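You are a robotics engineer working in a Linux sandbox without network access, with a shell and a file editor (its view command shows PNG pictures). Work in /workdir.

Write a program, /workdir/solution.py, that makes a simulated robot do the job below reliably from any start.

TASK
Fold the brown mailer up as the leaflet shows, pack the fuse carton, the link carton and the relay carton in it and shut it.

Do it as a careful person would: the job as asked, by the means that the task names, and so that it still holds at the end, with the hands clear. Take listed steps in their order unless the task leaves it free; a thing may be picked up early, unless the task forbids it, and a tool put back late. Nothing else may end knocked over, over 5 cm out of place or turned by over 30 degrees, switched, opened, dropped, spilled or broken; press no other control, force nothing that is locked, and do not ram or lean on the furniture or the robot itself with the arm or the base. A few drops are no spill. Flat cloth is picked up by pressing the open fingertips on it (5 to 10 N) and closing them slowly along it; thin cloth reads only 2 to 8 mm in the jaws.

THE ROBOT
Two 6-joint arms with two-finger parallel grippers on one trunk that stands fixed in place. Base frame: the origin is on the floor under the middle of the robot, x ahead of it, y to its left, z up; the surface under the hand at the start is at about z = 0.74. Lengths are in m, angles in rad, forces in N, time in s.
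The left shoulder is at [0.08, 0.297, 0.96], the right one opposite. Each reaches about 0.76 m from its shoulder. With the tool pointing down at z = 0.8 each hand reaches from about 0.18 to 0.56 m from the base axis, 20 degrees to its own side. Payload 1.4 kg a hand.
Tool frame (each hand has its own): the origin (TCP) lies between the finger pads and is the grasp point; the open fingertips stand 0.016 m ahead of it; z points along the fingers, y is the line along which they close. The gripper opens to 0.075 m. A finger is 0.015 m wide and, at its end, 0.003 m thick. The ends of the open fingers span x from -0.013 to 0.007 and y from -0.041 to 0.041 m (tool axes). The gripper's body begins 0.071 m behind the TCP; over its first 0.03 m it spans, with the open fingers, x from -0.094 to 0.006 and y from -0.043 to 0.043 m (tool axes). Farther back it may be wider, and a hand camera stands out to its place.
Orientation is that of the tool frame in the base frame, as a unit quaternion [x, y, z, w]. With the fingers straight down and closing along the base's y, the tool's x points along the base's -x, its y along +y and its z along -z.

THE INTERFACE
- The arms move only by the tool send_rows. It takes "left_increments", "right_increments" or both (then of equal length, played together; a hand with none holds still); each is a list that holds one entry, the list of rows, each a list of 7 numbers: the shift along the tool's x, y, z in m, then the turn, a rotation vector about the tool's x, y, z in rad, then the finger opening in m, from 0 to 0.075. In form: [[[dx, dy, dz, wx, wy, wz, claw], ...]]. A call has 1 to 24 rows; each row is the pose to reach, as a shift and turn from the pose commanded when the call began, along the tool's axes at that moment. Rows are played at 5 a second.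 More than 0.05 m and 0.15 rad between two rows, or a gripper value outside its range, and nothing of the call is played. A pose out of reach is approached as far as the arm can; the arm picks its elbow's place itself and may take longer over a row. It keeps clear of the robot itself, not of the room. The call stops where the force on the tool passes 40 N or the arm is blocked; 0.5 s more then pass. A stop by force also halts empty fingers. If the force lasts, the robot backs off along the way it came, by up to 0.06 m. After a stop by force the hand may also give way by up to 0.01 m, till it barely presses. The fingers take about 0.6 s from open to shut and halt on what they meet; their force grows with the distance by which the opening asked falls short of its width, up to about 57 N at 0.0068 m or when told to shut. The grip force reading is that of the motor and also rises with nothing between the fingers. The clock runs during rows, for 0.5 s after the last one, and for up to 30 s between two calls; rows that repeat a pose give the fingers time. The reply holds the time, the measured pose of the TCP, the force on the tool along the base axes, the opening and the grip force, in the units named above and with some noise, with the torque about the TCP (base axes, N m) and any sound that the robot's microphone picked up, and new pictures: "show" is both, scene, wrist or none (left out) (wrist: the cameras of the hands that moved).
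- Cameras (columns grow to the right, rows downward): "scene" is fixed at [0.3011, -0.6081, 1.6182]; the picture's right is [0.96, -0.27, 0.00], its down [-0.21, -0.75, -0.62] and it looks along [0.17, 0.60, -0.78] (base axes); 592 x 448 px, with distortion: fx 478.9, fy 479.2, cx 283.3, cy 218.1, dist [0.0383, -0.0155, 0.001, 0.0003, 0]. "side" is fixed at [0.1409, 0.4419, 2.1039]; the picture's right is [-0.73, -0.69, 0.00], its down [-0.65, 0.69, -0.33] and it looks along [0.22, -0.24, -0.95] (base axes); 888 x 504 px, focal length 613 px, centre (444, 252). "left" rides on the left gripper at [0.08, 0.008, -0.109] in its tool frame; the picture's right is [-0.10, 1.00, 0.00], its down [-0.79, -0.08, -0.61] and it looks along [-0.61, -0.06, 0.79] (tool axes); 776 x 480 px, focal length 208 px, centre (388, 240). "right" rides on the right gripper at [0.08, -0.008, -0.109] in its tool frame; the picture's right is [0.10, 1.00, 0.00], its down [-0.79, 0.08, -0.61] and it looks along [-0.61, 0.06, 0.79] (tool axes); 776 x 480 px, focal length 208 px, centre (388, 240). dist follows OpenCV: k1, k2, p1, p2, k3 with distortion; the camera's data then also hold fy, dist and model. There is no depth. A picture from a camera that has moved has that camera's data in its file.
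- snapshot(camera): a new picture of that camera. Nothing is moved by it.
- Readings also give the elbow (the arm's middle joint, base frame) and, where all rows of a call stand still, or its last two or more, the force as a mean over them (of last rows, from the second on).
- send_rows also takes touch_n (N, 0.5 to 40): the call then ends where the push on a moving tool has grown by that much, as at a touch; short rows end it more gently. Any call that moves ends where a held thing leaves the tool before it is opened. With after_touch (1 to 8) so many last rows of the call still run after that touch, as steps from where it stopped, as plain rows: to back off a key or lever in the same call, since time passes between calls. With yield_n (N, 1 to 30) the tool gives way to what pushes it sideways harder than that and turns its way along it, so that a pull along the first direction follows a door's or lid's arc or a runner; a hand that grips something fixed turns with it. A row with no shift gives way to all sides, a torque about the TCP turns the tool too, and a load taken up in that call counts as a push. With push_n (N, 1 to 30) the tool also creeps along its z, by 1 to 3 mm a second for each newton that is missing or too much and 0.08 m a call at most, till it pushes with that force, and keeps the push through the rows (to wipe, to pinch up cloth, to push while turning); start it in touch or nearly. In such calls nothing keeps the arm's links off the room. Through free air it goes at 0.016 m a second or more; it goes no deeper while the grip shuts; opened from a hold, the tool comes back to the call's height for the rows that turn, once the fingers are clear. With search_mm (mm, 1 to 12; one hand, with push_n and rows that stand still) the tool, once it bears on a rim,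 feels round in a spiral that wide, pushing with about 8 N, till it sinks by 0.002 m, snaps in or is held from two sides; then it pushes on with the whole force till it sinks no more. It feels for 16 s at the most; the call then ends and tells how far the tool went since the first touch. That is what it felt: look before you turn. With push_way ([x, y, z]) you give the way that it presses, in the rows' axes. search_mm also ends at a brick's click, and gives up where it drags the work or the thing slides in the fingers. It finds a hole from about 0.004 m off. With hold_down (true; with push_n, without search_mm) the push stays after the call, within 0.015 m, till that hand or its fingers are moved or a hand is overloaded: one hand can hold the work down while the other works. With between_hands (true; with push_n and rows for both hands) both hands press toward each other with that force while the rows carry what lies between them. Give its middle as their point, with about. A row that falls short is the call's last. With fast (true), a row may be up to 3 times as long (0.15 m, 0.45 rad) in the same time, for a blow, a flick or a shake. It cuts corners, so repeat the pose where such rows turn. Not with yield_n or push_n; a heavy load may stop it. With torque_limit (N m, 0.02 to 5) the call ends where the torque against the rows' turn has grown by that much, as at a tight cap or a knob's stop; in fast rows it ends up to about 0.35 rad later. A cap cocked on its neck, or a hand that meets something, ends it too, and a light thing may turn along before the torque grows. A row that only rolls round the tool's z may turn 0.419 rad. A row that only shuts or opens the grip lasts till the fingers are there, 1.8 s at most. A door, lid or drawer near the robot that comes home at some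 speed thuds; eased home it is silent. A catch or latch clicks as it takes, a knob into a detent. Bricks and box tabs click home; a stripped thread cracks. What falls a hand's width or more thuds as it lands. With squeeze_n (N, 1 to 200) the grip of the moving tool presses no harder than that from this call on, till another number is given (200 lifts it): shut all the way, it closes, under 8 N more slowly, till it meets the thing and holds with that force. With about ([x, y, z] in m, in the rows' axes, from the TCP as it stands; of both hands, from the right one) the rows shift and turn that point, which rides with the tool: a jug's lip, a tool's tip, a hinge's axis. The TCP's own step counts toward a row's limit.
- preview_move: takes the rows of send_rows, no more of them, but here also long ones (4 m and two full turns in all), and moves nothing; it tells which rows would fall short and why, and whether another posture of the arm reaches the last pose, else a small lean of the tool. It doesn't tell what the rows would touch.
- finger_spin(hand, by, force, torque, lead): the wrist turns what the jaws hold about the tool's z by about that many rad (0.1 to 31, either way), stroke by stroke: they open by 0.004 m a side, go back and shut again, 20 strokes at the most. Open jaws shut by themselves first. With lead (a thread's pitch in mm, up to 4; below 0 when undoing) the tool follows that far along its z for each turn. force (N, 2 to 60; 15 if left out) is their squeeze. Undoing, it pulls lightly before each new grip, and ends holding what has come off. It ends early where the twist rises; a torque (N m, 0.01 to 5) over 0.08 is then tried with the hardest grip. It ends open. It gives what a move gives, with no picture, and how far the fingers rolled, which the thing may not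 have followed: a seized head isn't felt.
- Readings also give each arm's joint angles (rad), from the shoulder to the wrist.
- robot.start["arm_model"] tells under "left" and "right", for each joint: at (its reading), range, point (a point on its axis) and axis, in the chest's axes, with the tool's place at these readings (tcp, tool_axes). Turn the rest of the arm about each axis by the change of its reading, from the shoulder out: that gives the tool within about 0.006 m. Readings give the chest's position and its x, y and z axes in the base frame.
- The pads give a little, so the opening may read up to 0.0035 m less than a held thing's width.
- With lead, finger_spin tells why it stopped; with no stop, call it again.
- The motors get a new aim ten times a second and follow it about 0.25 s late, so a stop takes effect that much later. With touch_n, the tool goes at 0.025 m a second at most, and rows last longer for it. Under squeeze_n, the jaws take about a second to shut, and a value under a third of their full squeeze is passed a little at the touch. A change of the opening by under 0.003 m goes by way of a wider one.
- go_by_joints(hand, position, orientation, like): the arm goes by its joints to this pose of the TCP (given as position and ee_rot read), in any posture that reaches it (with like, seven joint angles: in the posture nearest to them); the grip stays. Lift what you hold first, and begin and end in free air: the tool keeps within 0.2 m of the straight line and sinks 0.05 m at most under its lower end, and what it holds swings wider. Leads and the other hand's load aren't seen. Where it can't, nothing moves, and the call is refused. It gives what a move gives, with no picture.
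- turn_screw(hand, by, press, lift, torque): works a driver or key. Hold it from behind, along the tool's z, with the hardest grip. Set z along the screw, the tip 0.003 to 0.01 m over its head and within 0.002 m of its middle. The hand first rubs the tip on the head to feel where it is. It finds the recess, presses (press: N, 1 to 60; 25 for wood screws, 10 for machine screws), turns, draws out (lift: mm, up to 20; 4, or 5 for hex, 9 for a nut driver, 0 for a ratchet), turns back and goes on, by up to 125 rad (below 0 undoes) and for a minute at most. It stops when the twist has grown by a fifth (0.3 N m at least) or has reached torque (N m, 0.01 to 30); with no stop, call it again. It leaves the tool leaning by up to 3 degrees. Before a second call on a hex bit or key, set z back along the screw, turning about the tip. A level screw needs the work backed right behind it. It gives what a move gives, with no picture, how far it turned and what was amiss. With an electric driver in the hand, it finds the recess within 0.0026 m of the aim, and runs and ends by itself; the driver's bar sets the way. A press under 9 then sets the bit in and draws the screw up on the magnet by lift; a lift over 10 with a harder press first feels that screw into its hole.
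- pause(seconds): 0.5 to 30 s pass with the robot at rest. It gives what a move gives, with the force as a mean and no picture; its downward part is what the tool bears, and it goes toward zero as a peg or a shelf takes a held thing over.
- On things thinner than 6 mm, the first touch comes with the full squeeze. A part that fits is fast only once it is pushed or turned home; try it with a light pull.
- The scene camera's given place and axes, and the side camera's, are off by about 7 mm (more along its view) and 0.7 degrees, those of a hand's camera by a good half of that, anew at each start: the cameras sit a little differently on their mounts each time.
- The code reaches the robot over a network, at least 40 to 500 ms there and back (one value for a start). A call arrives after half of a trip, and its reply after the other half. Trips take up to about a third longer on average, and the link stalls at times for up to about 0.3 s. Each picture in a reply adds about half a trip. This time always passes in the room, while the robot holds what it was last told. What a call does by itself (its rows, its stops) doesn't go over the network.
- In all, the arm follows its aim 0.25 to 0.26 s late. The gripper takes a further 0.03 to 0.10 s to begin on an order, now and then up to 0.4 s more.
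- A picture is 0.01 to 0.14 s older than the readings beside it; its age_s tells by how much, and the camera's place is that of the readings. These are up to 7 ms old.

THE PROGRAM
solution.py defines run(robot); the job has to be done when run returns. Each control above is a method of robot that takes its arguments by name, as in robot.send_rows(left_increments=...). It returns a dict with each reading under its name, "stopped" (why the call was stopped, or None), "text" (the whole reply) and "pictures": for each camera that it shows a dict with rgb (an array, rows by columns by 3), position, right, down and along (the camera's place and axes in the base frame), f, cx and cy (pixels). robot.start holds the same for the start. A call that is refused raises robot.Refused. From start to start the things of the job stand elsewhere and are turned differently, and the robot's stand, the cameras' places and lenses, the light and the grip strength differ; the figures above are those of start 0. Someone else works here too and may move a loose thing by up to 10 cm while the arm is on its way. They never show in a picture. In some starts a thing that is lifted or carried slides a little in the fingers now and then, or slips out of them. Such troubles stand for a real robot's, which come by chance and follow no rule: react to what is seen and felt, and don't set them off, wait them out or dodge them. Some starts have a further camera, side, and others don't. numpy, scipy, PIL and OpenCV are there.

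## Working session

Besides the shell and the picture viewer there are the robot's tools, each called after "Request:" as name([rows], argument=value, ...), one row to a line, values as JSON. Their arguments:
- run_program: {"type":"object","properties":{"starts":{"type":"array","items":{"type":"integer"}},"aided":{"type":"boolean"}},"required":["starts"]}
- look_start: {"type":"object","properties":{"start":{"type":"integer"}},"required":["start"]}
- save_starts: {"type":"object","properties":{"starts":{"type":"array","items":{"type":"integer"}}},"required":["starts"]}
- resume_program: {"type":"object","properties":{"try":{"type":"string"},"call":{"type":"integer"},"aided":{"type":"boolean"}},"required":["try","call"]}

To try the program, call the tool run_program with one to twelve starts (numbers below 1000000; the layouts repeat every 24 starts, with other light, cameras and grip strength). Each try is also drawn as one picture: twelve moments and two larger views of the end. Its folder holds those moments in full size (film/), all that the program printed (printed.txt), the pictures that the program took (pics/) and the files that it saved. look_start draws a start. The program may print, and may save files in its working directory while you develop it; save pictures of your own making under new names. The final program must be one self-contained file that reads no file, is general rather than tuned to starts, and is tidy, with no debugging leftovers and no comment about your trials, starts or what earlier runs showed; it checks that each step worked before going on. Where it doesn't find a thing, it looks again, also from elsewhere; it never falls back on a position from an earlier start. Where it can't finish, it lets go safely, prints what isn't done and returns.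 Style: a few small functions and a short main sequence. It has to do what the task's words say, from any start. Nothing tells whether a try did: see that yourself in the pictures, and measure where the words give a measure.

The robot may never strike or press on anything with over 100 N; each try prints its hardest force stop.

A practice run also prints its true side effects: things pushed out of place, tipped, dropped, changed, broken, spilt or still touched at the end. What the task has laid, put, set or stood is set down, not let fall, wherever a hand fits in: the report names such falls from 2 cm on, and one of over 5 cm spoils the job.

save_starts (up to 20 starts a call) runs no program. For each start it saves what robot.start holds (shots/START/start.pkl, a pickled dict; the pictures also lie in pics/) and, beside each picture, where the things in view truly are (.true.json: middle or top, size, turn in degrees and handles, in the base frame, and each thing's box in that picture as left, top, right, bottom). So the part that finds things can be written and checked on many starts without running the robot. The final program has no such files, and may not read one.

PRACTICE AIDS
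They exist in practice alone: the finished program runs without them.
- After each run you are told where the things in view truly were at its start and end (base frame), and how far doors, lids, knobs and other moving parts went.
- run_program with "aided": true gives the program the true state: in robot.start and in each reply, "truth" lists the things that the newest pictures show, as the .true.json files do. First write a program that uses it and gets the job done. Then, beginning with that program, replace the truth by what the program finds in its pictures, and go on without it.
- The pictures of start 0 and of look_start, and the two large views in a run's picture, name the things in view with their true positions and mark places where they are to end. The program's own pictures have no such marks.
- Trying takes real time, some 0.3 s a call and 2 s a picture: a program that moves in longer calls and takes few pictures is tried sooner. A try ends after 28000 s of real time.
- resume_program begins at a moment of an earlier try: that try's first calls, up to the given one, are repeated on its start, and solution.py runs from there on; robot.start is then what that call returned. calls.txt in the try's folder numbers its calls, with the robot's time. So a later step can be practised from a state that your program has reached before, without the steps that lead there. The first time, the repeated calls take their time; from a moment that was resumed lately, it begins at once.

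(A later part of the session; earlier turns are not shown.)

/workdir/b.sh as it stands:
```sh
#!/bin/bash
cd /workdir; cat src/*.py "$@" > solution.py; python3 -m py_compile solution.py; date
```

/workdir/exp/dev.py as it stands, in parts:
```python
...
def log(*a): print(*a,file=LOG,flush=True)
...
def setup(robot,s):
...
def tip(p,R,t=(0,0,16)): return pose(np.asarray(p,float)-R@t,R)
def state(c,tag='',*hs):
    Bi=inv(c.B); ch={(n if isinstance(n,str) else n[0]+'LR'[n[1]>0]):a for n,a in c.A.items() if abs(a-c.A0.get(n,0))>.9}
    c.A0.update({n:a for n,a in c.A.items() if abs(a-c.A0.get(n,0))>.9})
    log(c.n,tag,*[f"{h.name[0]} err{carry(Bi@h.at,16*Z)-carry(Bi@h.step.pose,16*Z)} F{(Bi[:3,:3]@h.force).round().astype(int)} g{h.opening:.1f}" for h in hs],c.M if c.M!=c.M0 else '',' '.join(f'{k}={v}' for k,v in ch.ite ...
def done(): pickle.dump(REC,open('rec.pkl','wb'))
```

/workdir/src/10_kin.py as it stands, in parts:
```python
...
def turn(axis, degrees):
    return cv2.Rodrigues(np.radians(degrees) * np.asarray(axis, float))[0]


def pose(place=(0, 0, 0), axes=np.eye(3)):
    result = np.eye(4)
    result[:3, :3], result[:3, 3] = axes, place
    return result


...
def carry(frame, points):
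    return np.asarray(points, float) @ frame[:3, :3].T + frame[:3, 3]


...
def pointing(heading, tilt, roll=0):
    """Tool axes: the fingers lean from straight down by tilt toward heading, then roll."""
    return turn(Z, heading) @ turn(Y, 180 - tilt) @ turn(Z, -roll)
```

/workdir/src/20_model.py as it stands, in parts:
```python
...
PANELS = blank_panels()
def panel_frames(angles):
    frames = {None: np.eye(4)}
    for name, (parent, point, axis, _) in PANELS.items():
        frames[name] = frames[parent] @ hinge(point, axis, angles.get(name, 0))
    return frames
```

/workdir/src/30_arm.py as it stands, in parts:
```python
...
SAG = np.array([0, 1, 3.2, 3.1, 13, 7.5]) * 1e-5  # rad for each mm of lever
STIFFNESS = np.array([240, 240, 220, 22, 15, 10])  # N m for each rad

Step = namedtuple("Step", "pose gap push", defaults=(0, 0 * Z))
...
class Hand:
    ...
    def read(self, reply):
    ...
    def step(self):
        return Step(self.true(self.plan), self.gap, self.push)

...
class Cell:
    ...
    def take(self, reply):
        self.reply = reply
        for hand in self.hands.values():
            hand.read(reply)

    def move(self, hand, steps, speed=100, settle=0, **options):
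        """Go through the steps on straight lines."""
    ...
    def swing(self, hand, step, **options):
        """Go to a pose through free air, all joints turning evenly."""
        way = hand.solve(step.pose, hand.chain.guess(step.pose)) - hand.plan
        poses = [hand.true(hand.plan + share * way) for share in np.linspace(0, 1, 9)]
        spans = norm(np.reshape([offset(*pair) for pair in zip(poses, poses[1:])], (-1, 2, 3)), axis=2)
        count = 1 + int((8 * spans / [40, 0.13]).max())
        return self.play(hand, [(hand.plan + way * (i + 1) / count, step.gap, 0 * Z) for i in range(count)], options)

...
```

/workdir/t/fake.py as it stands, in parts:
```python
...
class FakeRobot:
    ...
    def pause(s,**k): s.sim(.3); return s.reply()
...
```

```bash
cd /workdir && cat > exp/p.py <<'E'

def spot(name,point,angles): return carry(panel_frames(angles)[name],point)
def span(c,hand,name,along,axes,angle,inside=6):
    """one hand: one fingertip behind the crease, the other at the free edge"""
    _,point,axis,_=PANELS[name]; out=np.cross(Z,axis); s=np.sign(axes[:,1]@out); B=c.B
    p=point+along*np.abs(axis)+1.5*Z
    st=lambda d,z,a,g,f=0:Step(B@tip(p-d*out+z*Z,turn(axis,a)@axes,(6,-s*g/2,16)),g,B[:3,:3]@(-f*(Z+.2*out)))
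    w=np.ptp(PANELS[name][3]@out[:2]); a0=-2.3
    c.swing(hand,st(inside,50,a0,w+12)); c.move(hand,[st(inside,5,a0,w+12)])
    c.move(hand,[st(inside,0,a0,w+12),st(inside,0,a0,w+12,18)],speed=15,settle=1); state(c,'down',hand)
    c.move(hand,[st(inside-3,0,a0,w+1.5,18)],settle=3); state(c,'shut',hand)
    for a in np.linspace(0,angle,4)[1:]:
        c.move(hand,[st(inside-3,0,a,w+1.5,18)],speed=40,show='wrist'); state(c,a,hand)
    c.move(hand,[st(inside-3,0,a-15,w+1.5,18),st(inside-3,0,a-15,w+12,10),st(inside-3,0,a-15,w+12,5),st(inside-3,0,a-15,w+12),st(inside-3,40,a-15,w+12)],speed=60,show='wrist'); state(c,'rel',hand)
def hold(c,hand,x,y,axes,f=15):
    st=lambda z,f=0:Step(c.B@tip([x,y,3+z],axes,(6,0,16)),0,-f*Z)
    c.swing(hand,st(90)); c.move(hand,[st(6)]); c.move(hand,[st(0),st(0,f)],speed=15); state(c,'hold',hand)
def free(c,hand,z=90):
    c.move(hand,[Step(hand.step.pose,hand.gap),Step(pose(z*Z)@hand.step.pose,hand.gap)])
def where(c):
    x,y,yaw,_=c.M; c.B=c.robot.now if c.fake else pose([x,y,740],turn(Z,yaw))
E
cat > exp/e.py <<'E'

def run(robot):
  c=setup(robot,23); L,R=c.left,c.right
  try:
    c.swing(L,Step(c.B@tip([-170,-60,90],pointing(0,45)),0))
    span(c,R,'front',45,pointing(178,20),33)
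    where(c); B=c.B
    hold(c,L,-60,0,pointing(20,40))
    g=40; ax=turn(X,22)@pointing(180,25)
    def st(a,back=0):
        d=turn(-X,max(a,68))@Y; p=spot('front',(55,-121.7,0),{'front':a})+12*d-back*Y; p[2]=max(p[2],4)
        return Step(B@tip(p,ax,(6,g/2,16)),g)
    c.move(R,[Step(pose(40*Z)@st(10,10).pose,g),st(10,10)]); state(c,'under',R)
    a0=10
    for a in(45,70,90,105,115,125):
        c.move(R,[st(b,np.interp(b,[30,60],[-6,0])) for b in np.linspace(a0,a,6)],speed=50,settle=2,show='wrist'); state(c,a,R)
        a0=max(10,a-45)
        c.move(R,[st(b,3) for b in np.linspace(a,a0,6)],speed=50,settle=2,show='wrist'); state(c,'back')
    c.take(robot.pause(seconds=30)); state(c,'wait')
    free(c,R,60); free(c,L)
    c.swing(R,Step(c.B@tip([150,100,110],pointing(90,30)),60))
    span(c,R,('wing',1),190,pointing(90,30),45)
  finally: done()
E
./b.sh exp/dev.py exp/p.py exp/e.py && python3 t/fake.py 23; cat /tmp/fake/log.txt
```

```text
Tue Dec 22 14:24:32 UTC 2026
         
line 315, in run
    span(c,R,('wing',1),190,pointing(90,30),45)
    
line 285, in span
    c.move(hand,[st(inside-3,0,a,w+1.5,18)],speed=40,show='wrist'); state(c,a,hand)
    
line 218, in move
    joints = hand.solve(last.pose @ nudge(share * way), joints)
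line 190, in solve
    raise Trouble(f"the {self.name} hand cannot reach {goal[:3, 3].round()} {goal[:3,2].round(2)}")
Trouble: the right hand cannot reach [ 605. -121.  768.] [ 0.5 -0.3 -0.8]

  # 4 Rf+1/table:11 Rf-1/floor:9
4 down r err[0.2 0.1 0.4] F[ 0 -3 19] g74.8 (429, 7, -96, 0) 
  # 5 Rf+1/table:22 Rf-1/floor:21 Rf+1/front:1 Rp+1/front:15
5 shut r err[-0.  -1.   0.2] F[ 0 -6 19] g65.1  
  # 6 Rp+1/front:10 Rf-1/floor:20
6 11.0 r err[ 0.1 -0.5  0.7] F[ 0 -7 20] g64.5 (430, 7, -96, 0) front=14.0
  # 7 Rp+1/front:7 Rf-1/floor:21
7 22.0 r err[0.1 0.2 1.1] F[ 1 -7 20] g63.9  front=25.6
  # 8 Rp+1/front:4 Rf-1/floor:22
8 33.0 r err[-0.1  1.1  1.4] F[ 1 -5 20] g63.3  front=12.4
  # 9 Rf-1/floor:21
9 rel r err[-0.1  0.2 -0.2] F[0 0 0] g74.7  
  # 12 Lf+1/floor:8 Lf-1/floor:9
12 hold l err[-0.1 -0.1  0.6] F[-1 -1 16] g-4.0  
  # 13 Lf+1/floor:10 Lf-1/floor:11
13 under r err[ 0.2 -0.   0.1] F[0 0 1] g40.0  
  # 14 Lf+1/floor:10 Lf-1/floor:10 Rp+1/front:3
14 45 r err[-0.2 -7.7 -3.5] F[-1 -3  0] g40.1  front=39.2
  # 15 Lf+1/floor:10 Lf-1/floor:10 Rp+1/front:2
15 back  front=20.2
  # 16 Lf+1/floor:9 Lf-1/floor:9 Rp+1/front:3
16 70 r err[ 0.3 -5.8 -2.6] F[ 0 -2  1] g40.1  front=63.8
  # 17 Lf+1/floor:9 Lf-1/floor:10 Rp+1/front:2
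17 back  front=44.4
  # 18 Lf+1/floor:10 Lf-1/floor:10 Rp+1/front:2 Rf+1/front:2
18 90 r err[-0.1 -6.3 -2.7] F[ 0 -3  1] g40.1  front=81.8
  # 19 Lf+1/floor:9 Lf-1/floor:9 Rf+1/front:2 Rp+1/front:2
19 back  front=62.7
  # 20 Lf+1/floor:9 Lf-1/floor:9 Rp+1/front:2 Rf+1/front:3
20 105 r err[-0.7 -4.8 -1.5] F[ 0 -2  1] g40.1 (431, 7, -96, 0) front=99.1
  # 21 Lf+1/floor:11 Lf-1/floor:10 Rf+1/front:2
21 back  front=80.0
  # 22 Lf+1/floor:12 Lf-1/floor:10 Rf+1/front:5 LF-1/front:5
22 115 r err[ -1.5 -10.   -3. ] F[ 0 -4  3] g40.2  front=102.7
  # 23 Lf+1/floor:12 Lf-1/floor:10 LF-1/front:2 Rf+1/front:4
23 back  front=83.7
  # 24 Lf+1/floor:11 Lf-1/floor:9 Rf+1/front:11 LF-1/front:6
24 125 r err[ -2.1 -14.8  -4.4] F[ 0 -6  4] g40.3 (433, 8, -94, 0) front=103.4
  # 25 Lf+1/floor:10 Lf-1/floor:8 LF-1/front:2 Rf+1/front:6
25 back (434, 8, -94, 0) front=84.4
  # 26 Lf+1/floor:9 Lf-1/floor:7
26 wait  
  # 27 Lf+1/floor:10 Lf-1/floor:8
  # 28 Lf+1/floor:8 Lf-1/floor:6
  # 32 Rf+1/wingR:7 Rf+1/lid:4 Rf-1/table:8
32 down r err[-0.2 -0.4  0.1] F[ 4  0 18] g66.0  
  # 33 Rf+1/wingR:12 Rf-1/table:16 Rf+1/lid:1
33 shut r err[-1.8 -0.3 -0.1] F[ 3  0 18] g55.7  
  # 34 Rf+1/lid:20 Rf+1/wingR:15
34 15.0 r err[-2.6 -0.4  0.2] F[ 7 -4 19] g55.0  
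```

```bash
cd /workdir && sed -i 's/hold(c,L,-60,0,pointing(20,40))/hold(c,L,-60,22,pointing(0,40))/; s/span(c,R,(.wing.,1),190,pointing(90,30),45)/where(c); span(c,R,("wing",1),180,pointing(90,38),36)/' exp/e.py && ./b.sh exp/dev.py exp/p.py exp/e.py && python3 t/fake.py 23; tail -12 /tmp/fake/log.txt
```

```text
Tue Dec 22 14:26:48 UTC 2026
dry run ok
  # 32 Rf+1/lid:11 Rf-1/table:8
32 down r err[-0.2 -0.3  0.4] F[ 4 -1 19] g66.1  
  # 33 Rf+1/lid:21 Rf-1/table:13 Rp-1/wingR:14 Rf-1/wingR:2
33 shut r err[1.1 0.1 0.2] F[ 6 -1 19] g56.5  
  # 34 Rf+1/lid:19 Rp-1/wingR:10
34 12.0 r err[0.6 0.2 0.7] F[ 7 -3 20] g55.8  wingR=15.2
  # 35 Rf+1/lid:20 Rp-1/wingR:7
35 24.0 r err[-0.1  0.3  1.2] F[ 7 -3 20] g55.2  wingR=28.1
  # 36 Rf+1/lid:21 Rp-1/wingR:3
36 36.0 r err[-1.1  0.5  1.7] F[10 -7 19] g54.6  wingR=14.5
  # 37 Rf+1/lid:19
37 rel r err[-0.1  0.2 -0. ] F[0 0 0] g66.0  
```

Request:
run_program(starts=[23], aided=true)

```text
start 23: the program ran to its end; ended at 108 s after 37 calls; force stops 0; side effects: none; picture: runs/018_start23/film.png
truly, at the start (base frame, m): brown mailer middle [0.429, 0.007, 0.741], turned -96.0 degrees; fuse carton middle [0.483, 0.275, 0.754], turned -171.0 degrees; brown mailer inside top [0.433, 0.007, 0.743], turned -96.0 degrees; link carton middle [0.554, -0.25, 0.752], turned -48.0 degrees; relay carton middle [0.579, 0.296, 0.755], turned 110.0 degrees; brown mailer right front ear middle [0.328, -0.109, 0.741], turned to -0.0 degrees (shut 90.0, open 0.0); brown mailer right outer wall middle [0.415, -0.127, 0.741], turned to -0.0 degrees (shut 90.0, open 0.0); brown mailer front wall middle [0.339, 0.016, 0.741], turned to 0.0 degrees (shut 90.0, open 0.0); brown mailer right wall top middle [0.412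, -0.162, 0.741], turned to 0.0 degrees (shut 90.0, open 0.0); brown mailer right inner wall middle [0.408, -0.196, 0.741], turned to 0.0 degrees (shut 90.0, open 0.0); brown mailer right back ear middle [0.505, -0.127, 0.741], turned to 0.0 degrees (shut 90.0, open 0.0); brown mailer back wall middle [0.519, -0.002, 0.741], turned to -0.0 degrees (shut 90.0, open 0.0); brown mailer left front ear middle [0.353, 0.142, 0.741], turned to -0.0 degrees (shut 90.0, open 0.0); brown mailer left outer wall middle [0.442, 0.141, 0.741], turned to -0.0 degrees (shut 90.0, open 0.0); brown mailer right lid wing middle [0.597, -0.126, 0.741], turned to 0.0 degrees (shut 90.0, open 0.0); brown mailer left wall top middle [0.446, 0.176, 0.741], turned to 0.0 degrees (shut 90.0, open 0.0)
truly, at the end (base frame, m): brown mailer middle [0.427, 0.005, 0.742], turned -96.0 degrees; fuse carton middle [0.483, 0.275, 0.754], turned -171.0 degrees; brown mailer inside top [0.431, 0.005, 0.743], turned -96.0 degrees; link carton middle [0.554, -0.25, 0.752], turned -48.0 degrees; relay carton middle [0.579, 0.296, 0.755], turned 110.0 degrees; brown mailer right lid wing middle [0.594, -0.129, 0.745], turned to 9.6 degrees (shut 90.0, open 0.0); brown mailer right back ear middle [0.502, -0.13, 0.742], turned to 0.2 degrees (shut 90.0, open 0.0); brown mailer left outer wall middle [0.442, 0.14, 0.742], turned to 0.0 degrees (shut 90.0, open 0.0); brown mailer lid middle [0.605, -0.014, 0.742], turned to -0.0 degrees (shut 90.0, open 0.0); brown mailer left back ear middle [0.529, 0.121, 0.742], turned to 0.0 degrees (shut 90.0, open 0.0); brown mailer back wall middle [0.517, -0.004, 0.742], turned to -0.0 degrees (shut 90.0, open 0.0); brown mailer left wall top middle [0.446, 0.174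, 0.742], turned to -0.0 degrees (shut 90.0, open 0.0); brown mailer tuck flap middle [0.69, -0.023, 0.742], turned to 0.2 degrees (shut 90.0, open 0.0); brown mailer left front ear middle [0.352, 0.141, 0.743], turned to -0.0 degrees (shut 90.0, open 0.0); brown mailer front wall middle [0.337, 0.015, 0.743], turned to 3.2 degrees (shut 90.0, open 0.0); brown mailer left inner wall middle [0.449, 0.208, 0.742], turned to -0.0 degrees (shut 90.0, open 0.0)
truly, parts that move: brown mailer right front ear turns from 90 (shut) to 0 (open) degrees: -0 at the start, -0 to -0 on the way, 0 at the end; brown mailer right outer wall turns from 90 (shut) to 0 (open) degrees: -0 at the start, -0 to 0.6 on the way, 0.2 at the end; brown mailer front wall turns from 90 (shut) to 0 (open) degrees: 0 at the start, 0 to 13.5 on the way, 3.2 at the end; brown mailer right wall top turns from 90 (shut) to 0 (open) degrees: 0 at the start, 0 to 0 on the way, -0 at the end; brown mailer right inner wall turns from 90 (shut) to 0 (open) degrees: 0 at the start, 0 to 0 on the way, -0 at the end; brown mailer right back ear turns from 90 (shut) to 0 (open) degrees: 0 at the start, 0 to 0.2 on the way, 0.2 at the end; brown mailer back wall turns from 90 (shut) to 0 (open) degrees: -0 at the start, -0.1 to -0 on the way, -0 at the end; brown mailer left front ear turns from 90 (shut) to 0 (open) degrees: -0 at the start, -0 to -0 on the way, -0 at the end
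```

```bash
cd /workdir && cat $(ls -d runs/* | tail -1)/log.txt
```

```text
4 down r err[ 3.5  0.8 -2.9] F[ 2 -2 23] g75.0 (429, 7, -96.0, 0) 
5 shut r err[ 3.6 -1.  -3.1] F[ 2 -4 21] g65.3 (427, 7, -96.0, 0) 
6 11.0 r err[ 3.7  0.2 -3.3] F[ 0 -7 21] g64.9  front=13.5
7 22.0 r err[ 3.9  0.8 -3.1] F[ 0 -4 20] g63.1  front=3.3
8 33.0 r err[ 3.6  1.1 -2.8] F[ 0 -2 19] g63.1  
9 rel r err[-1.1 -0.4 -0.8] F[ 0  0 -1] g75.1  
12 hold l err[-0.8 -0.9 -4.4] F[ 0 -3 20] g0.2  
13 under r err[0.7 0.3 0.4] F[0 0 2] g40.0  
14 45 r err[-0.6 -0.9 -0.6] F[ 0  0 -1] g40.0 (428, 7, -96.0, 0) front=6.2
15 back  front=1.9
16 70 r err[ 0.6 -0.6 -0.2] F[ 1 -1 -1] g39.8  front=3.1
17 back  
18 90 r err[0.4 0.6 0.9] F[ 0 -1  1] g39.8  
19 back  
20 105 r err[0.9 0.1 0.4] F[ 1 -1  0] g39.8  
21 back  
22 115 r err[-0.4  0.7  1. ] F[ 3 -2  0] g39.8  
23 back  
24 125 r err[ 1.3 -0.1 -0.4] F[ 1 -2  1] g39.8  
25 back  
26 wait  
32 down r err[-2.1 -4.8 -6.8] F[ 5 -7 26] g65.9  
33 shut r err[-1.1 -3.8 -6.7] F[ 7 -9 26] g57.7 (428, 6, -96.0, 0) 
34 12.0 r err[-1.6 -3.5 -6.4] F[ 7 -5 25] g56.9 (429, 6, -96.0, 0) wingR=15.8
35 24.0 r err[-2.2 -2.8 -5.9] F[ 4 -5 23] g56.0  wingR=29.6
36 36.0 r err[-10.9   4.9  -6.4] F[ 0  1 20] g54.9  wingR=9.6
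37 rel r err[-0.3  1.  -0.2] F[ 4 -4  0] g65.5 (427, 5, -96.0, 0) 
```

```bash
cd /workdir && sed -i 's/\[240, 240, 220, 22, 15, 10\]/[260, 320, 270, 24, 16, 10]/' src/30_arm.py && python3 - <<'E'
s=open('/workdir/exp/p.py').read()
s=s.replace("angle,inside=6):","angle,inside=6,sq=0):")
i=s.index("    for a in np.linspace(0,angle,4)"); j=s.index("def hold")
s=s[:i]+'''    if sq:
        c.move(hand,[st(inside-3,0,5,w+1.5,18)],speed=40)
        c.move(hand,[st(inside-3,0,5,w+1.5,18)._replace(gap=0)],squeeze_n=sq); state(c,'sq',hand)
        for a in np.linspace(5,angle,4)[1:]:
            c.move(hand,[st(inside-3,0,a,w+1.5,18)._replace(gap=0)],speed=40,show='wrist'); state(c,a,hand)
    else:
        a=angle
        c.move(hand,[st(inside-5,0,a,w-2.5,18)],speed=40,show='wrist'); state(c,a,hand)
    c.move(hand,[hand.step._replace(gap=w+12)],settle=1,squeeze_n=200)
    c.move(hand,[hand.step._replace(push=0*Z),st(inside-3,40,a-15,w+12)],speed=60,show='wrist'); state(c,'rel',hand)
'''+s[j:]
open('/workdir/exp/p.py','w').write(s)
s=open('/workdir/exp/e.py').read()
s=s.replace("    where(c); B=c.B\n","    where(c)\n    if c.A['front']<8: span(c,R,'front',45,pointing(178,20),33,sq=7)\n    where(c); B=c.B\n")
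i=s.index("    c.swing(R,Step(c.B@tip([150,100,110]")
s=s[:i]+'''    c.swing(L,Step(c.B@tip([-200,0,110],pointing(90,20)),60))
    c.swing(R,Step(c.B@tip([200,-60,130],pointing(90,20)),60))
    where(c); span(c,R,("inner",1),0,pointing(90,20),50)
    where(c); span(c,L,("inner",-1),0,pointing(90,20),50,sq=7)
  finally: done()
'''
open('/workdir/exp/e.py','w').write(s)
E
./b.sh exp/dev.py exp/p.py exp/e.py && python3 t/fake.py 23; grep -v '#' /tmp/fake/log.txt | tail -13
```

```text
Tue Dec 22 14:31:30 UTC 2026
dry run ok
24 back  front=102.7
25 wait  
32 down r err[-0.1 -0.2  0.3] F[ 3  0 19] g72.4  
33 shut r err[ 1.  -0.1  0.1] F[ 6  0 19] g62.6  
34 50 r err[-0.7  0.2  2.5] F[ 3 -1 21] g58.0  innerR=54.1
36 rel r err[ 0.1 -0.1  0.1] F[-1  0  0] g72.3  innerR=34.9
39 down l err[ 0.1 -0.2  0.3] F[-3  0 19] g72.4  
40 shut l err[-1.  -0.2  0.1] F[-6  0 18] g62.6  
42 sq l err[-0.9 -0.2  0.2] F[-6  0 19] g61.8  innerL=7.6
43 20.0 l err[-0.6 -0.1  0.8] F[-6 -1 20] g60.4  innerL=23.3
44 35.0 l err[-1.8 -0.1  0.6] F[-6 -1 19] g56.9  innerL=37.9
45 50.0 l err[-1.2 -0.1  0.5] F[-5 -1 18] g56.6  innerL=52.6
47 rel l err[ 0.  -0.1  0.1] F[1 0 0] g72.3 (432, 2, -95, 0) innerL=36.5
```

Request:
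run_program(starts=[23], aided=true)

```text
start 23: the program ran to its end; ended at 155 s after 58 calls; force stops 0; side effects: none; picture: runs/019_start23/film.png
truly, at the start (base frame, m): brown mailer middle [0.429, 0.007, 0.741], turned -96.0 degrees; fuse carton middle [0.483, 0.275, 0.754], turned -171.0 degrees; brown mailer inside top [0.433, 0.007, 0.743], turned -96.0 degrees; link carton middle [0.554, -0.25, 0.752], turned -48.0 degrees; relay carton middle [0.579, 0.296, 0.755], turned 110.0 degrees; brown mailer right front ear middle [0.328, -0.109, 0.741], turned to -0.0 degrees (shut 90.0, open 0.0); brown mailer right outer wall middle [0.415, -0.127, 0.741], turned to -0.0 degrees (shut 90.0, open 0.0); brown mailer front wall middle [0.339, 0.016, 0.741], turned to 0.0 degrees (shut 90.0, open 0.0); brown mailer right wall top middle [0.412, -0.162, 0.741], turned to 0.0 degrees (shut 90.0, open 0.0); brown mailer right inner wall middle [0.408, -0.196, 0.741], turned to 0.0 degrees (shut 90.0, open 0.0); brown mailer right back ear middle [0.505, -0.127, 0.741], turned to 0.0 degrees (shut 90.0, open 0.0); brown mailer back wall middle [0.519, -0.002, 0.741], turned to -0.0 degrees (shut 90.0, open 0.0); brown mailer left front ear middle [0.353, 0.142, 0.741], turned to -0.0 degrees (shut 90.0, open 0.0); brown mailer left outer wall middle [0.442, 0.141, 0.741], turned to -0.0 degrees (shut 90.0, open 0.0); brown mailer right lid wing middle [0.597, -0.126, 0.741], turned to 0.0 degrees (shut 90.0, open 0.0); brown mailer left wall top middle [0.446, 0.176, 0.741], turned to 0.0 degrees (shut 90.0, open 0.0)
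truly, at the end (base frame, m): brown mailer middle [0.427, 0.006, 0.742], turned -96.0 degrees; fuse carton middle [0.483, 0.276, 0.754], turned -172.0 degrees; brown mailer inside top [0.431, 0.006, 0.743], turned -96.0 degrees; link carton middle [0.554, -0.25, 0.752], turned -48.0 degrees; relay carton middle [0.579, 0.296, 0.755], turned 110.0 degrees; brown mailer left inner wall middle [0.447, 0.207, 0.753], turned to 22.4 degrees (shut 90.0, open 0.0); brown mailer right inner wall middle [0.406, -0.197, 0.742], turned to 0.0 degrees (shut 90.0, open 0.0); brown mailer left wall top middle [0.444, 0.175, 0.742], turned to -0.6 degrees (shut 90.0, open 0.0); brown mailer right wall top middle [0.41, -0.163, 0.742], turned to 0.1 degrees (shut 90.0, open 0.0); brown mailer left outer wall middle [0.441, 0.14, 0.742], turned to 0.0 degrees (shut 90.0, open 0.0); brown mailer right outer wall middle [0.413, -0.128, 0.742], turned to -0.0 degrees (shut 90.0, open 0.0); brown mailer left front ear middle [0.351, 0.141, 0.742], turned to 0.0 degrees (shut 90.0, open 0.0); brown mailer right back ear middle [0.503, -0.129, 0.742], turned to 0.0 degrees (shut 90.0, open 0.0); brown mailer left back ear middle [0.529, 0.123, 0.742], turned to 0.0 degrees (shut 90.0, open 0.0); brown mailer right front ear middle [0.326, -0.111, 0.742], turned to 0.1 degrees (shut 90.0, open 0.0); brown mailer right lid wing middle [0.595, -0.127, 0.742], turned to 0.0 degrees (shut 90.0, open 0.0)
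truly, parts that move: brown mailer right front ear turns from 90 (shut) to 0 (open) degrees: -0 at the start, -0 to 0.1 on the way, 0.1 at the end; brown mailer right outer wall turns from 90 (shut) to 0 (open) degrees: -0 at the start, -0.1 to 0.1 on the way, -0 at the end; brown mailer front wall turns from 90 (shut) to 0 (open) degrees: 0 at the start, 0 to 7.8 on the way, 0.1 at the end; brown mailer right wall top turns from 90 (shut) to 0 (open) degrees: 0 at the start, 0 to 0.4 on the way, 0.1 at the end; brown mailer right inner wall turns from 90 (shut) to 0 (open) degrees: 0 at the start, 0 to 0.3 on the way, 0 at the end; brown mailer right back ear turns from 90 (shut) to 0 (open) degrees: 0 at the start, 0 to 0 on the way, 0 at the end; brown mailer back wall turns from 90 (shut) to 0 (open) degrees: -0 at the start, -0 to -0 on the way, 0 at the end; brown mailer left front ear turns from 90 (shut) to 0 (open) degrees: -0 at the start, -0 to -0 on the way, 0 at the end
```

```bash
cd /workdir && cat $(ls -d runs/* | tail -1)/log.txt
```

```text
4 down r err[ 3.6  1.1 -2.1] F[ 1  0 16] g75.0 (429, 7, -96.0, 0) 
5 shut r err[ 3.8 -1.2 -2.4] F[ 0 -3 15] g64.8 (427, 7, -96.0, 0) 
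6 33 r err[ 3.9  2.6 -2.1] F[ 0 -2 16] g59.4  front=1.0
8 rel r err[ 0.3 -0.1 -0.7] F[-2  2 -1] g74.5  
11 down r err[ 3.8  0.8 -2.3] F[-1  1 18] g74.4  
12 shut r err[ 4.1 -0.1 -2.5] F[ 2 -3 16] g65.4 (426, 7, -96.0, 0) 
14 sq r err[ 4.5  1.  -3. ] F[ 0 -6 16] g65.4 (427, 7, -96.0, 0) front=7.8
15 14.333333333333334 r err[ 4.7  7.2 -4.9] F[ 2 -4 14] g50.4 (426, 7, -96.0, 0) front=0.2
16 23.666666666666668 r err[  4.4  18.  -11.6] F[ 1 -3  6] g10.8 (424, 7, -96.0, 0) 
17 33.0 r err[  5.7  18.2 -17.6] F[ 2 -5  5] g0.0 (423, 7, -96.0, 0) 
19 rel r err[ 0.5  0.8 -0.3] F[-3  3 -1] g74.8 (427, 7, -96.0, 0) 
22 hold l err[-1.8 -1.3 -3.8] F[-1  0 15] g0.2  
23 under r err[0.1 0.6 0. ] F[1 1 3] g39.9  
24 45 r err[ 0.4 -0.  -0.8] F[ 0 -1 -1] g39.9  
25 back  
26 70 r err[0.4 0.8 0.2] F[-1  0  1] g39.9  
27 back  
28 90 r err[-0.2  0.4  0.9] F[ 0 -1  1] g39.9  
29 back  
30 105 r err[-0.5  0.2  0.7] F[ 1 -2  1] g39.9  
31 back  
32 115 r err[-0.3  0.5  0.8] F[ 2 -1  1] g39.9  
33 back  
34 125 r err[ 0.2 -0.2  0.4] F[0 0 2] g39.9  
35 back  
36 wait  
43 down r err[-1.4 -3.7 -2.4] F[ 0  0 18] g72.8  
44 shut r err[-0.  -3.9 -2.8] F[ 4 -1 15] g62.7 (427, 6, -96.0, 0) 
45 50 r err[-2.4 -3.  -2.3] F[ 2 -2 15] g56.4  
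47 rel r err[-0.   1.8  0.9] F[-5  3 -2] g72.7  
50 down l err[ 2.8 -2.5 -3. ] F[ 0  1 17] g72.6  
51 shut l err[ 0.4 -2.4 -3.6] F[-4 -2 18] g62.7 (427, 7, -96.0, 0) 
53 sq l err[ 1.  -2.5 -3.5] F[-5 -2 16] g62.4 (427, 6, -96.0, 0) rimL=1.0 innerL=6.1
54 20.0 l err[ 0.7 -2.5 -2.9] F[-4  0 16] g58.1  rimL=2.9 innerL=19.8
55 35.0 l err[ 0.8 -2.4 -3.9] F[-4 -3 18] g57.8  innerL=35.1
56 50.0 l err[ 0.7 -3.  -3.6] F[-4  2 15] g54.9  rimL=1.2 innerL=51.6
58 rel l err[ 0.7 -0.4 -0.6] F[ 1  3 -1] g72.0  rimL=-0.6 innerL=22.4
```

```bash
cd /workdir && cat > exp/e.py <<'E'

def run(robot):
  c=setup(robot,23); L,R=c.left,c.right
  try:
    hold(c,L,-40,25,pointing(0,40),20)
    g=40
    for ch,tl,F in((15,10,5),(5,0,8),(25,10,8)):
        where(c); B=c.B; ax=turn(X,ch)@pointing(180,tl); log('try',ch,tl,F)
        def st(a,back=0,f=0,down=0,up=0):
            p=spot('front',(55,-121.7-back,0),{'front':a})+(up+3*np.sin(np.radians(ch)))*Z
            return Step(B@tip(p,ax,(6,g/2,16)),g,B[:3,:3]@(f*turn(-X,a/2)@Y-down*Z))
        c.swing(R,st(0,6,up=60)); c.move(R,[st(0,6,up=6)]); c.move(R,[st(0,6),st(0,6,0,3)],speed=15); state(c,'down',R)
        c.move(R,[st(0,0,F,1)],speed=15,settle=1); state(c,'in',R)
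        for a in(5,15,30):
            c.move(R,[st(a,0,F)],speed=50,show='wrist'); state(c,a,R)
        if c.A['front']>20: break
        c.move(R,[st(30,10)])
    for a in(45,35,25,15):
        c.move(R,[st(a,0,F)],speed=50,show='wrist'); state(c,a,R)
    c.move(R,[st(15,10)],show='wrist'); state(c,'rel',R)
    where(c); B=c.B; ax=turn(X,22)@pointing(180,25)
    def st(a,back=0):
        d=turn(-X,max(a,68))@Y; p=spot('front',(55,-121.7,0),{'front':a})+12*d-back*Y; p[2]=max(p[2],3)
        return Step(B@tip(p,ax,(6,g/2,16)),g)
    c.move(R,[st(10,10)]); a0=10
    for a in(45,70,90,105,115,125):
        c.move(R,[st(b,np.interp(b,[30,60],[-6,0])) for b in np.linspace(a0,a,6)],speed=50,settle=2,show='wrist'); state(c,a,R)
        if c.A['front']<20: break
        a0=max(10,a-55)
        c.move(R,[st(b,3) for b in np.linspace(a,a0,6)],speed=50,settle=2,show='wrist'); state(c,'back')
    c.take(robot.pause(seconds=30)); state(c,'wait')
    free(c,R,60); free(c,L)
    c.swing(L,Step(c.B@tip([-200,0,130],pointing(0,20)),60)); where(c); B=c.B
    st=lambda x,y,a,f,z=0,fl=0*Z:Step(B@tip([x,y,3+z],pointing(90+a,0)),74,-f*Z+B[:3,:3]@fl)
    c.swing(R,st(0,30,0,0,110)); c.move(R,[st(0,30,0,0,5)]); c.move(R,[st(0,30,0,0),st(0,30,0,8)],speed=15); state(c,'drag',R)
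    for a in((0,50,0,8),(20,50,0,8),(20,50,20,8),(20,50,20,15),(0,50,20,15),(0,50,0,15)):
        c.move(R,[st(*a)],speed=30,settle=1,show='wrist'); state(c,a,R)
    free(c,R); state(c,'end',R)
  finally: done()
E
./b.sh exp/dev.py exp/p.py exp/e.py && python3 t/fake.py 23; grep -o '[A-Za-z0-9+-]*/[A-Za-z0-9+ -]*' /tmp/fake/log.txt | sort | uniq -c | tr -s '\n ' ' '
```

```text
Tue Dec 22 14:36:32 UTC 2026
         
line 335, in run
    c.swing(R,st(0,30,0,0,110)); c.move(R,[st(0,30,0,0,5)]); c.move(R,[st(0,30,0,0),st(0,30,0,8)],speed=15); state(c,'drag',R)
    
line 226, in swing
    way = hand.solve(step.pose, hand.chain.guess(step.pose)) - hand.plan
          
line 190, in solve
    raise Trouble(f"the {self.name} hand cannot reach {goal[:3, 3].round()} {goal[:3,2].round(2)}")
Trouble: the right hand cannot reach [461.   4. 869.] [ 0. -0. -1.]

 37 Lf+1/floor 37 Lf-1/floor 12 Rf+1/front 4 Rf+1/table 5 Rf-1/front 18 Rp+1/front 
```

Request:
run_program(starts=[23], aided=true)

```text
start 23: the program crashed; ended at 85 s after 38 calls; force stops 0; side effects: none; picture: runs/020_start23/film.png
truly, at the start (base frame, m): brown mailer middle [0.429, 0.007, 0.741], turned -96.0 degrees; fuse carton middle [0.483, 0.275, 0.754], turned -171.0 degrees; brown mailer inside top [0.433, 0.007, 0.743], turned -96.0 degrees; link carton middle [0.554, -0.25, 0.752], turned -48.0 degrees; relay carton middle [0.579, 0.296, 0.755], turned 110.0 degrees; brown mailer right front ear middle [0.328, -0.109, 0.741], turned to -0.0 degrees (shut 90.0, open 0.0); brown mailer right outer wall middle [0.415, -0.127, 0.741], turned to -0.0 degrees (shut 90.0, open 0.0); brown mailer front wall middle [0.339, 0.016, 0.741], turned to 0.0 degrees (shut 90.0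, open 0.0); brown mailer right wall top middle [0.412, -0.162, 0.741], turned to 0.0 degrees (shut 90.0, open 0.0); brown mailer right inner wall middle [0.408, -0.196, 0.741], turned to 0.0 degrees (shut 90.0, open 0.0); brown mailer right back ear middle [0.505, -0.127, 0.741], turned to 0.0 degrees (shut 90.0, open 0.0); brown mailer back wall middle [0.519, -0.002, 0.741], turned to -0.0 degrees (shut 90.0, open 0.0); brown mailer left front ear middle [0.353, 0.142, 0.741], turned to -0.0 degrees (shut 90.0, open 0.0); brown mailer left outer wall middle [0.442, 0.141, 0.741], turned to -0.0 degrees (shut 90.0, open 0.0); brown mailer right lid wing middle [0.597, -0.126, 0.741], turned to 0.0 degrees (shut 90.0, open 0.0); brown mailer left wall top middle [0.446, 0.176, 0.741], turned to 0.0 degrees (shut 90.0, open 0.0)
truly, at the end (base frame, m): brown mailer middle [0.431, 0.006, 0.741], turned -95.0 degrees; fuse carton middle [0.483, 0.275, 0.754], turned -171.0 degrees; brown mailer inside top [0.435, 0.006, 0.743], turned -95.0 degrees; link carton middle [0.554, -0.25, 0.752], turned -48.0 degrees; relay carton middle [0.579, 0.296, 0.755], turned 110.0 degrees; brown mailer front wall middle [0.341, 0.014, 0.742], turned to 0.0 degrees (shut 90.0, open 0.0); brown mailer right front ear middle [0.332, -0.112, 0.742], turned to -0.0 degrees (shut 90.0, open 0.0); brown mailer left inner wall middle [0.448, 0.21, 0.742], turned to -0.0 degrees (shut 90.0, open 0.0); brown mailer left wall top middle [0.445, 0.176, 0.742], turned to -0.0 degrees (shut 90.0, open 0.0); brown mailer left outer wall middle [0.442, 0.141, 0.742], turned to 0.1 degrees (shut 90.0, open 0.0); brown mailer right outer wall middle [0.42, -0.128, 0.742], turned to 0.1 degrees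 (shut 90.0, open 0.0); brown mailer right wall top middle [0.417, -0.163, 0.742], turned to -0.0 degrees (shut 90.0, open 0.0); brown mailer left front ear middle [0.353, 0.139, 0.742], turned to 0.0 degrees (shut 90.0, open 0.0); brown mailer left back ear middle [0.531, 0.124, 0.742], turned to 0.0 degrees (shut 90.0, open 0.0); brown mailer right inner wall middle [0.414, -0.197, 0.742], turned to -0.0 degrees (shut 90.0, open 0.0); brown mailer back wall middle [0.521, -0.001, 0.742], turned to 0.0 degrees (shut 90.0, open 0.0)
truly, parts that move: brown mailer right front ear turns from 90 (shut) to 0 (open) degrees: -0 at the start, -0 to -0 on the way, -0 at the end; brown mailer right outer wall turns from 90 (shut) to 0 (open) degrees: -0 at the start, -0 to 0.2 on the way, 0.1 at the end; brown mailer front wall turns from 90 (shut) to 0 (open) degrees: 0 at the start, 0 to 0.1 on the way, 0 at the end; brown mailer right wall top turns from 90 (shut) to 0 (open) degrees: 0 at the start, 0 to 0 on the way, -0 at the end; brown mailer right inner wall turns from 90 (shut) to 0 (open) degrees: 0 at the start, 0 to 0 on the way, -0 at the end; brown mailer right back ear turns from 90 (shut) to 0 (open) degrees: 0 at the start, 0 to 0 on the way, 0 at the end; brown mailer back wall turns from 90 (shut) to 0 (open) degrees: -0 at the start, -0 to -0 on the way, 0 at the end; brown mailer left front ear turns from 90 (shut) to 0 (open) degrees: -0 at the start, -0 to -0 on the way, 0 at the end
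Traceback (most recent call last):
  File "solution.py", line 335, in run
    c.swing(R,st(0,30,0,0,110)); c.move(R,[st(0,30,0,0,5)]); c.move(R,[st(0,30,0,0),st(0,30,0,8)],speed=15); state(c,'drag',R)
    ~~~~~~~^^^^^^^^^^^^^^^^^^^^
  File "solution.py", line 226, in swing
    way = hand.solve(step.pose, hand.chain.guess(step.pose)) - hand.plan
          ~~~~~~~~~~^^^^^^^^^^^^^^^^^^^^^^^^^^^^^^^^^^^^^^^^
  File "solution.py", line 190, in solve
    raise Trouble(f"the {self.name} hand cannot reach {goal[:3, 3].round()} {goal[:3,2].round(2)}")
<run_path>.Trouble: the right hand cannot reach [461.   3. 869.] [ 0. -0. -1.]
```

```bash
cd /workdir && cat $(ls -d runs/* | tail -1)/log.txt
```

```text
3 hold l err[-2.9 -1.7 -5. ] F[-2 -3 21] g0.2 (429, 7, -96.0, 0) 
try 15 10 5
6 down r err[ 1.5 -1.6 -1. ] F[-1 -1  2] g39.7  
7 in r err[2.3 3.  1. ] F[ 1 -5  0] g40.1  
8 5 r err[0.8 9.1 2.5] F[0 0 0] g40.2  
9 15 r err[-0.6 11.5  1.9] F[-1 -1 -1] g40.2  
10 30 r err[-1.  11.4  2.5] F[-1  1 -1] g40.2  
try 5 0 8
14 down r err[ 0.3  0.8 -0.6] F[ 1 -1  4] g40.2  
15 in r err[2.7 6.4 1.6] F[ 5 -7  1] g40.6 (431, 7, -95.0, 0) 
16 5 r err[-0.3 17.8  2.5] F[ 0 -1 -2] g40.0  
17 15 r err[-3.4 20.3  2.6] F[ 1  0 -2] g40.0  
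18 30 r err[-2.5 20.3  2.8] F[ 0  1 -2] g40.0  
try 25 10 8
22 down r err[-0.2 -1.2 -1. ] F[2 0 3] g39.8 (431, 6, -95.0, 0) 
23 in r err[-1.3 15.3  7.8] F[ 1 -2  1] g40.0  
24 5 r err[-1.8 15.8  8.6] F[-2  0 -1] g40.0  
25 15 r err[-1.7 16.2  7.1] F[ 0 -1 -1] g40.0  
26 30 r err[-0.3 15.1  5.6] F[ 0 -1 -2] g40.0  
28 45 r err[-0.7 13.6  5.9] F[ 2 -2  0] g40.0  
29 35 r err[-0.1 14.7  7.9] F[0 1 0] g40.0  
30 25 r err[ 0.4 15.9  9.4] F[ 2 -1  1] g40.0  
31 15 r err[-1.4 16.3  9.2] F[0 0 0] g40.0  
32 rel r err[-0.1  1.4  0. ] F[-1  1  0] g40.0  
34 45 r err[-0.1 -1.  -1.4] F[ 0  0 -2] g40.0  
35 wait  
```

```bash
cd /workdir
python3 - <<'E'
s=open('/workdir/exp/p.py').read()
i=s.index("def span"); j=s.index("def hold")
s=s[:i]+'''def span(c,hand,name,along,axes,angle,inside=6,F=22,a0=-3.3):
    _,point,axis,_=PANELS[name]; out=np.cross(Z,axis); s=np.sign(axes[:,1]@out); B=c.B
    p=point+along*np.abs(axis)+1.5*Z
    st=lambda d,z,a,g,f=0:Step(B@tip(p-d*out+z*Z,turn(axis,a)@axes,(6,-s*g/2,16)),g,B[:3,:3]@(-f*(Z+.2*out)))
    w=np.ptp(PANELS[name][3]@out[:2])
    c.swing(hand,st(inside,50,a0,w+12)); c.move(hand,[st(inside,5,a0,w+12)])
    c.move(hand,[st(inside,0,a0,w+12),st(inside,0,a0,w+12,F)],speed=15,settle=1)
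    c.move(hand,[st(inside-3,0,a0,w+.5,F)],settle=3); state(c,'shut',hand)
    c.move(hand,[st(inside-3,0,angle,w+.5,F)],speed=40,show='wrist'); state(c,angle,hand)
    a=angle-12
    c.move(hand,[st(inside-3,0,a,w+.5,F)],speed=40,show='wrist'); state(c,a,hand)
    c.move(hand,[st(inside-3,0,a,w+12,F)],settle=1)
    c.move(hand,[hand.step._replace(push=0*Z),st(inside-3,40,a,w+12)],speed=60,show='wrist'); state(c,'rel',hand)
'''+s[j:]
open('/workdir/exp/p.py','w').write(s)
E
cat > exp/e.py <<'E'

def run(robot):
  c=setup(robot,23); L,R=c.left,c.right
  try:
    c.swing(L,Step(c.B@tip([-170,-60,90],pointing(0,45)),0))
    B=c.B
    st=lambda x,y,a,f,z=0,fl=0*Z:Step(B@tip([x,y,3+z],pointing(100+a,10),(6,0,16)),74,-f*Z+B[:3,:3]@fl)
    c.swing(R,st(0,0,0,0,60)); c.move(R,[st(0,0,0,0,5)]); c.move(R,[st(0,0,0,0),st(0,0,0,6)],speed=15); state(c,'drag',R)
    for a in((20,0,0,6),(20,20,0,6),(20,20,10,6),(20,20,10,12),(20,0,10,12),(20,0,6,12)):
        c.move(R,[st(*a)],speed=30,settle=1,show='wrist'); state(c,a,R)
    free(c,R,50); state(c,'end',R)
    for k in range(4):
        where(c); span(c,R,'front',45,pointing(178,20),24)
        if c.A['front']>12: break
    where(c); hold(c,L,-60,25,pointing(0,40),20); g=40
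    B=c.B; ax=turn(X,22)@pointing(180,25)
    def st(a,back=0):
        d=turn(-X,max(a,68))@Y; p=spot('front',(60,-121.7,0),{'front':a})+12*d-back*Y; p[2]=max(p[2],3)
        return Step(B@tip(p,ax,(6,g/2,16)),g)
    c.move(R,[Step(pose(40*Z)@st(10,10).pose,g),st(10,10)]); a0=10
    for a in(45,70,90,105,115,125):
        c.move(R,[st(b,np.interp(b,[30,60],[-6,0])) for b in np.linspace(a0,a,6)],speed=50,settle=2,show='wrist'); state(c,a,R)
        if c.A['front']<20: break
        a0=max(10,a-55)
        c.move(R,[st(b,3) for b in np.linspace(a,a0,6)],speed=50,settle=2,show='wrist'); state(c,'back')
    c.take(robot.pause(seconds=30)); state(c,'wait')
    free(c,R,60); free(c,L)
  finally: done()
E
./b.sh exp/dev.py exp/p.py exp/e.py && python3 t/fake.py 23; grep -o '[A-Za-z0-9+-]*/[A-Za-z0-9+ -]*' /tmp/fake/log.txt | sort | uniq -c | tr -s '\n ' ' '
```

```text
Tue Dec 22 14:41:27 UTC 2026
dry run ok
 17 Lf+1/floor 17 Lf-1/floor 5 Rf+1/floor 8 Rf+1/front 4 Rf+1/table 16 Rf-1/floor 2 Rf-1/front 12 Rp+1/front 2 Rp-1/front 
```

Request:
run_program(starts=[23], aided=true)

```text
start 23: the program crashed; ended at 52 s after 31 calls; force stops 1, the hardest at 40 N; side effects: mailer is still touched; mailer front is still touched; picture: runs/021_start23/film.png
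truly, at the start (base frame, m): brown mailer middle [0.429, 0.007, 0.741], turned -96.0 degrees; fuse carton middle [0.483, 0.275, 0.754], turned -171.0 degrees; brown mailer inside top [0.433, 0.007, 0.743], turned -96.0 degrees; link carton middle [0.554, -0.25, 0.752], turned -48.0 degrees; relay carton middle [0.579, 0.296, 0.755], turned 110.0 degrees; brown mailer right front ear middle [0.328, -0.109, 0.741], turned to -0.0 degrees (shut 90.0, open 0.0); brown mailer right outer wall middle [0.415, -0.127, 0.741], turned to -0.0 degrees (shut 90.0, open 0.0); brown mailer front wall middle [0.339, 0.016, 0.741], turned to 0.0 degrees (shut 90.0, open 0.0); brown mailer right wall top middle [0.412, -0.162, 0.741], turned to 0.0 degrees (shut 90.0, open 0.0); brown mailer right inner wall middle [0.408, -0.196, 0.741], turned to 0.0 degrees (shut 90.0, open 0.0); brown mailer right back ear middle [0.505, -0.127, 0.741], turned to 0.0 degrees (shut 90.0, open 0.0); brown mailer back wall middle [0.519, -0.002, 0.741], turned to -0.0 degrees (shut 90.0, open 0.0); brown mailer left front ear middle [0.353, 0.142, 0.741], turned to -0.0 degrees (shut 90.0, open 0.0); brown mailer left outer wall middle [0.442, 0.141, 0.741], turned to -0.0 degrees (shut 90.0, open 0.0); brown mailer right lid wing middle [0.597, -0.126, 0.741], turned to 0.0 degrees (shut 90.0, open 0.0); brown mailer left wall top middle [0.446, 0.176, 0.741], turned to 0.0 degrees (shut 90.0, open 0.0)
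truly, at the end (base frame, m): brown mailer middle [0.429, -0.003, 0.742], turned -95.0 degrees; fuse carton middle [0.483, 0.275, 0.754], turned -171.0 degrees; brown mailer inside top [0.433, -0.004, 0.743], turned -95.0 degrees; link carton middle [0.554, -0.25, 0.752], turned -48.0 degrees; relay carton middle [0.579, 0.296, 0.755], turned 110.0 degrees; brown mailer front wall middle [0.339, 0.005, 0.742], turned to 0.3 degrees (shut 90.0, open 0.0); brown mailer right front ear middle [0.328, -0.121, 0.742], turned to 0.2 degrees (shut 90.0, open 0.0); brown mailer left inner wall middle [0.448, 0.2, 0.742], turned to -0.0 degrees (shut 90.0, open 0.0); brown mailer left wall top middle [0.445, 0.166, 0.742], turned to -0.0 degrees (shut 90.0, open 0.0); brown mailer left front ear middle [0.352, 0.131, 0.742], turned to 0.0 degrees (shut 90.0, open 0.0); brown mailer right outer wall middle [0.416, -0.138, 0.742], turned to 0.1 degrees (shut 90.0, open 0.0); brown mailer left outer wall middle [0.441, 0.131, 0.742], turned to 0.1 degrees (shut 90.0, open 0.0); brown mailer right wall top middle [0.413, -0.173, 0.742], turned to 0.0 degrees (shut 90.0, open 0.0); brown mailer right inner wall middle [0.409, -0.207, 0.742], turned to -0.0 degrees (shut 90.0, open 0.0); brown mailer back wall middle [0.519, -0.012, 0.742], turned to -0.1 degrees (shut 90.0, open 0.0); brown mailer left back ear middle [0.529, 0.114, 0.742], turned to 0.1 degrees (shut 90.0, open 0.0)
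truly, parts that move: brown mailer right front ear turns from 90 (shut) to 0 (open) degrees: -0 at the start, -0 to 0.2 on the way, 0.2 at the end; brown mailer right outer wall turns from 90 (shut) to 0 (open) degrees: -0 at the start, -0 to 0.1 on the way, 0.1 at the end; brown mailer front wall turns from 90 (shut) to 0 (open) degrees: 0 at the start, 0 to 0.7 on the way, 0.3 at the end; brown mailer right wall top turns from 90 (shut) to 0 (open) degrees: 0 at the start, 0 to 0 on the way, 0 at the end; brown mailer right inner wall turns from 90 (shut) to 0 (open) degrees: 0 at the start, 0 to 0 on the way, -0 at the end; brown mailer right back ear turns from 90 (shut) to 0 (open) degrees: 0 at the start, 0 to 0 on the way, 0 at the end; brown mailer back wall turns from 90 (shut) to 0 (open) degrees: -0 at the start, -0.1 to -0 on the way, -0.1 at the end; brown mailer left front ear turns from 90 (shut) to 0 (open) degrees: -0 at the start, -0 to -0 on the way, 0 at the end
Traceback (most recent call last):
  File "solution.py", line 307, in run
    where(c); span(c,R,'front',45,pointing(178,20),24)
              ~~~~^^^^^^^^^^^^^^^^^^^^^^^^^^^^^^^^^^^^
  File "solution.py", line 282, in span
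    c.move(hand,[st(inside-3,0,a0,w+.5,F)],settle=3); state(c,'shut',hand)
    ~~~~~~^^^^^^^^^^^^^^^^^^^^^^^^^^^^^^^^^^^^^^^^^^
  File "solution.py", line 222, in move
    return self.play(hand, rows + rows[-1:] * settle, options)
           ~~~~~~~~~^^^^^^^^^^^^^^^^^^^^^^^^^^^^^^^^^^^^^^^^^^
  File "solution.py", line 240, in play
    raise Trouble(f"the {hand.name} hand was stopped")
<run_path>.Trouble: the right hand was stopped
```

```bash
cd /workdir && cat $(ls -d runs/* | tail -1)/log.txt
```

```text
4 drag r err[ 0.7  0.2 -1. ] F[-1  1  7] g75.0 (429, 7, -96.0, 0) 
5 (20, 0, 0, 6) r err[-7.8  2.   0.1] F[-4  1  5] g74.7 (428, 2, -96.0, 0) 
6 (20, 20, 0, 6) r err[ 0.2 -9.3 -0.8] F[ 0 -5  4] g74.9 (432, -4, -95.0, 0) 
7 (20, 20, 10, 6) r err[  2.9 -12.7  -1.2] F[-3 -1  6] g74.9  
8 (20, 20, 10, 12) r err[  3.4 -13.4  -2.3] F[-4 -1 12] g74.8  
9 (20, 0, 10, 12) r err[ 0.9  3.  -2.3] F[-2  3 13] g74.9  
10 (20, 0, 6, 12) r err[ 1.5  1.6 -1.9] F[ 2 -1  9] g74.8  
11 end r err[-0.1  0.1 -1.5] F[1 0 0] g74.9  
15 shut r err[ 3.1 -3.1 -2.6] F[ 1 -5 21] g63.4 (431, -4, -95.0, 0) 
16 24 r err[ 3.6 -0.5 -2.5] F[-1 -6 17] g61.7  
17 12 r err[ 3.4 -0.9 -2.6] F[-1 -2 21] g62.0  
19 rel r err[-0.5 -0.8 -1.5] F[-1  0 -1] g75.2  
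23 shut r err[ 2.8 -4.1 -2.6] F[-1 -6 22] g63.6 (430, -4, -95.0, 0) 
24 24 r err[ 3.4 -1.7 -2.5] F[-1 -7 18] g62.0  
25 12 r err[ 4.3 -3.  -2.8] F[ 0 -2 21] g61.8  
27 rel r err[-0.4 -0.9 -0.5] F[ 0  1 -2] g75.1  
  # 31 {'stopped in row 2 (right hand)': 'the force on the tool passed its limit at 40 N (the readings are from after the stop); the commanded pose is now the measured one'}
```

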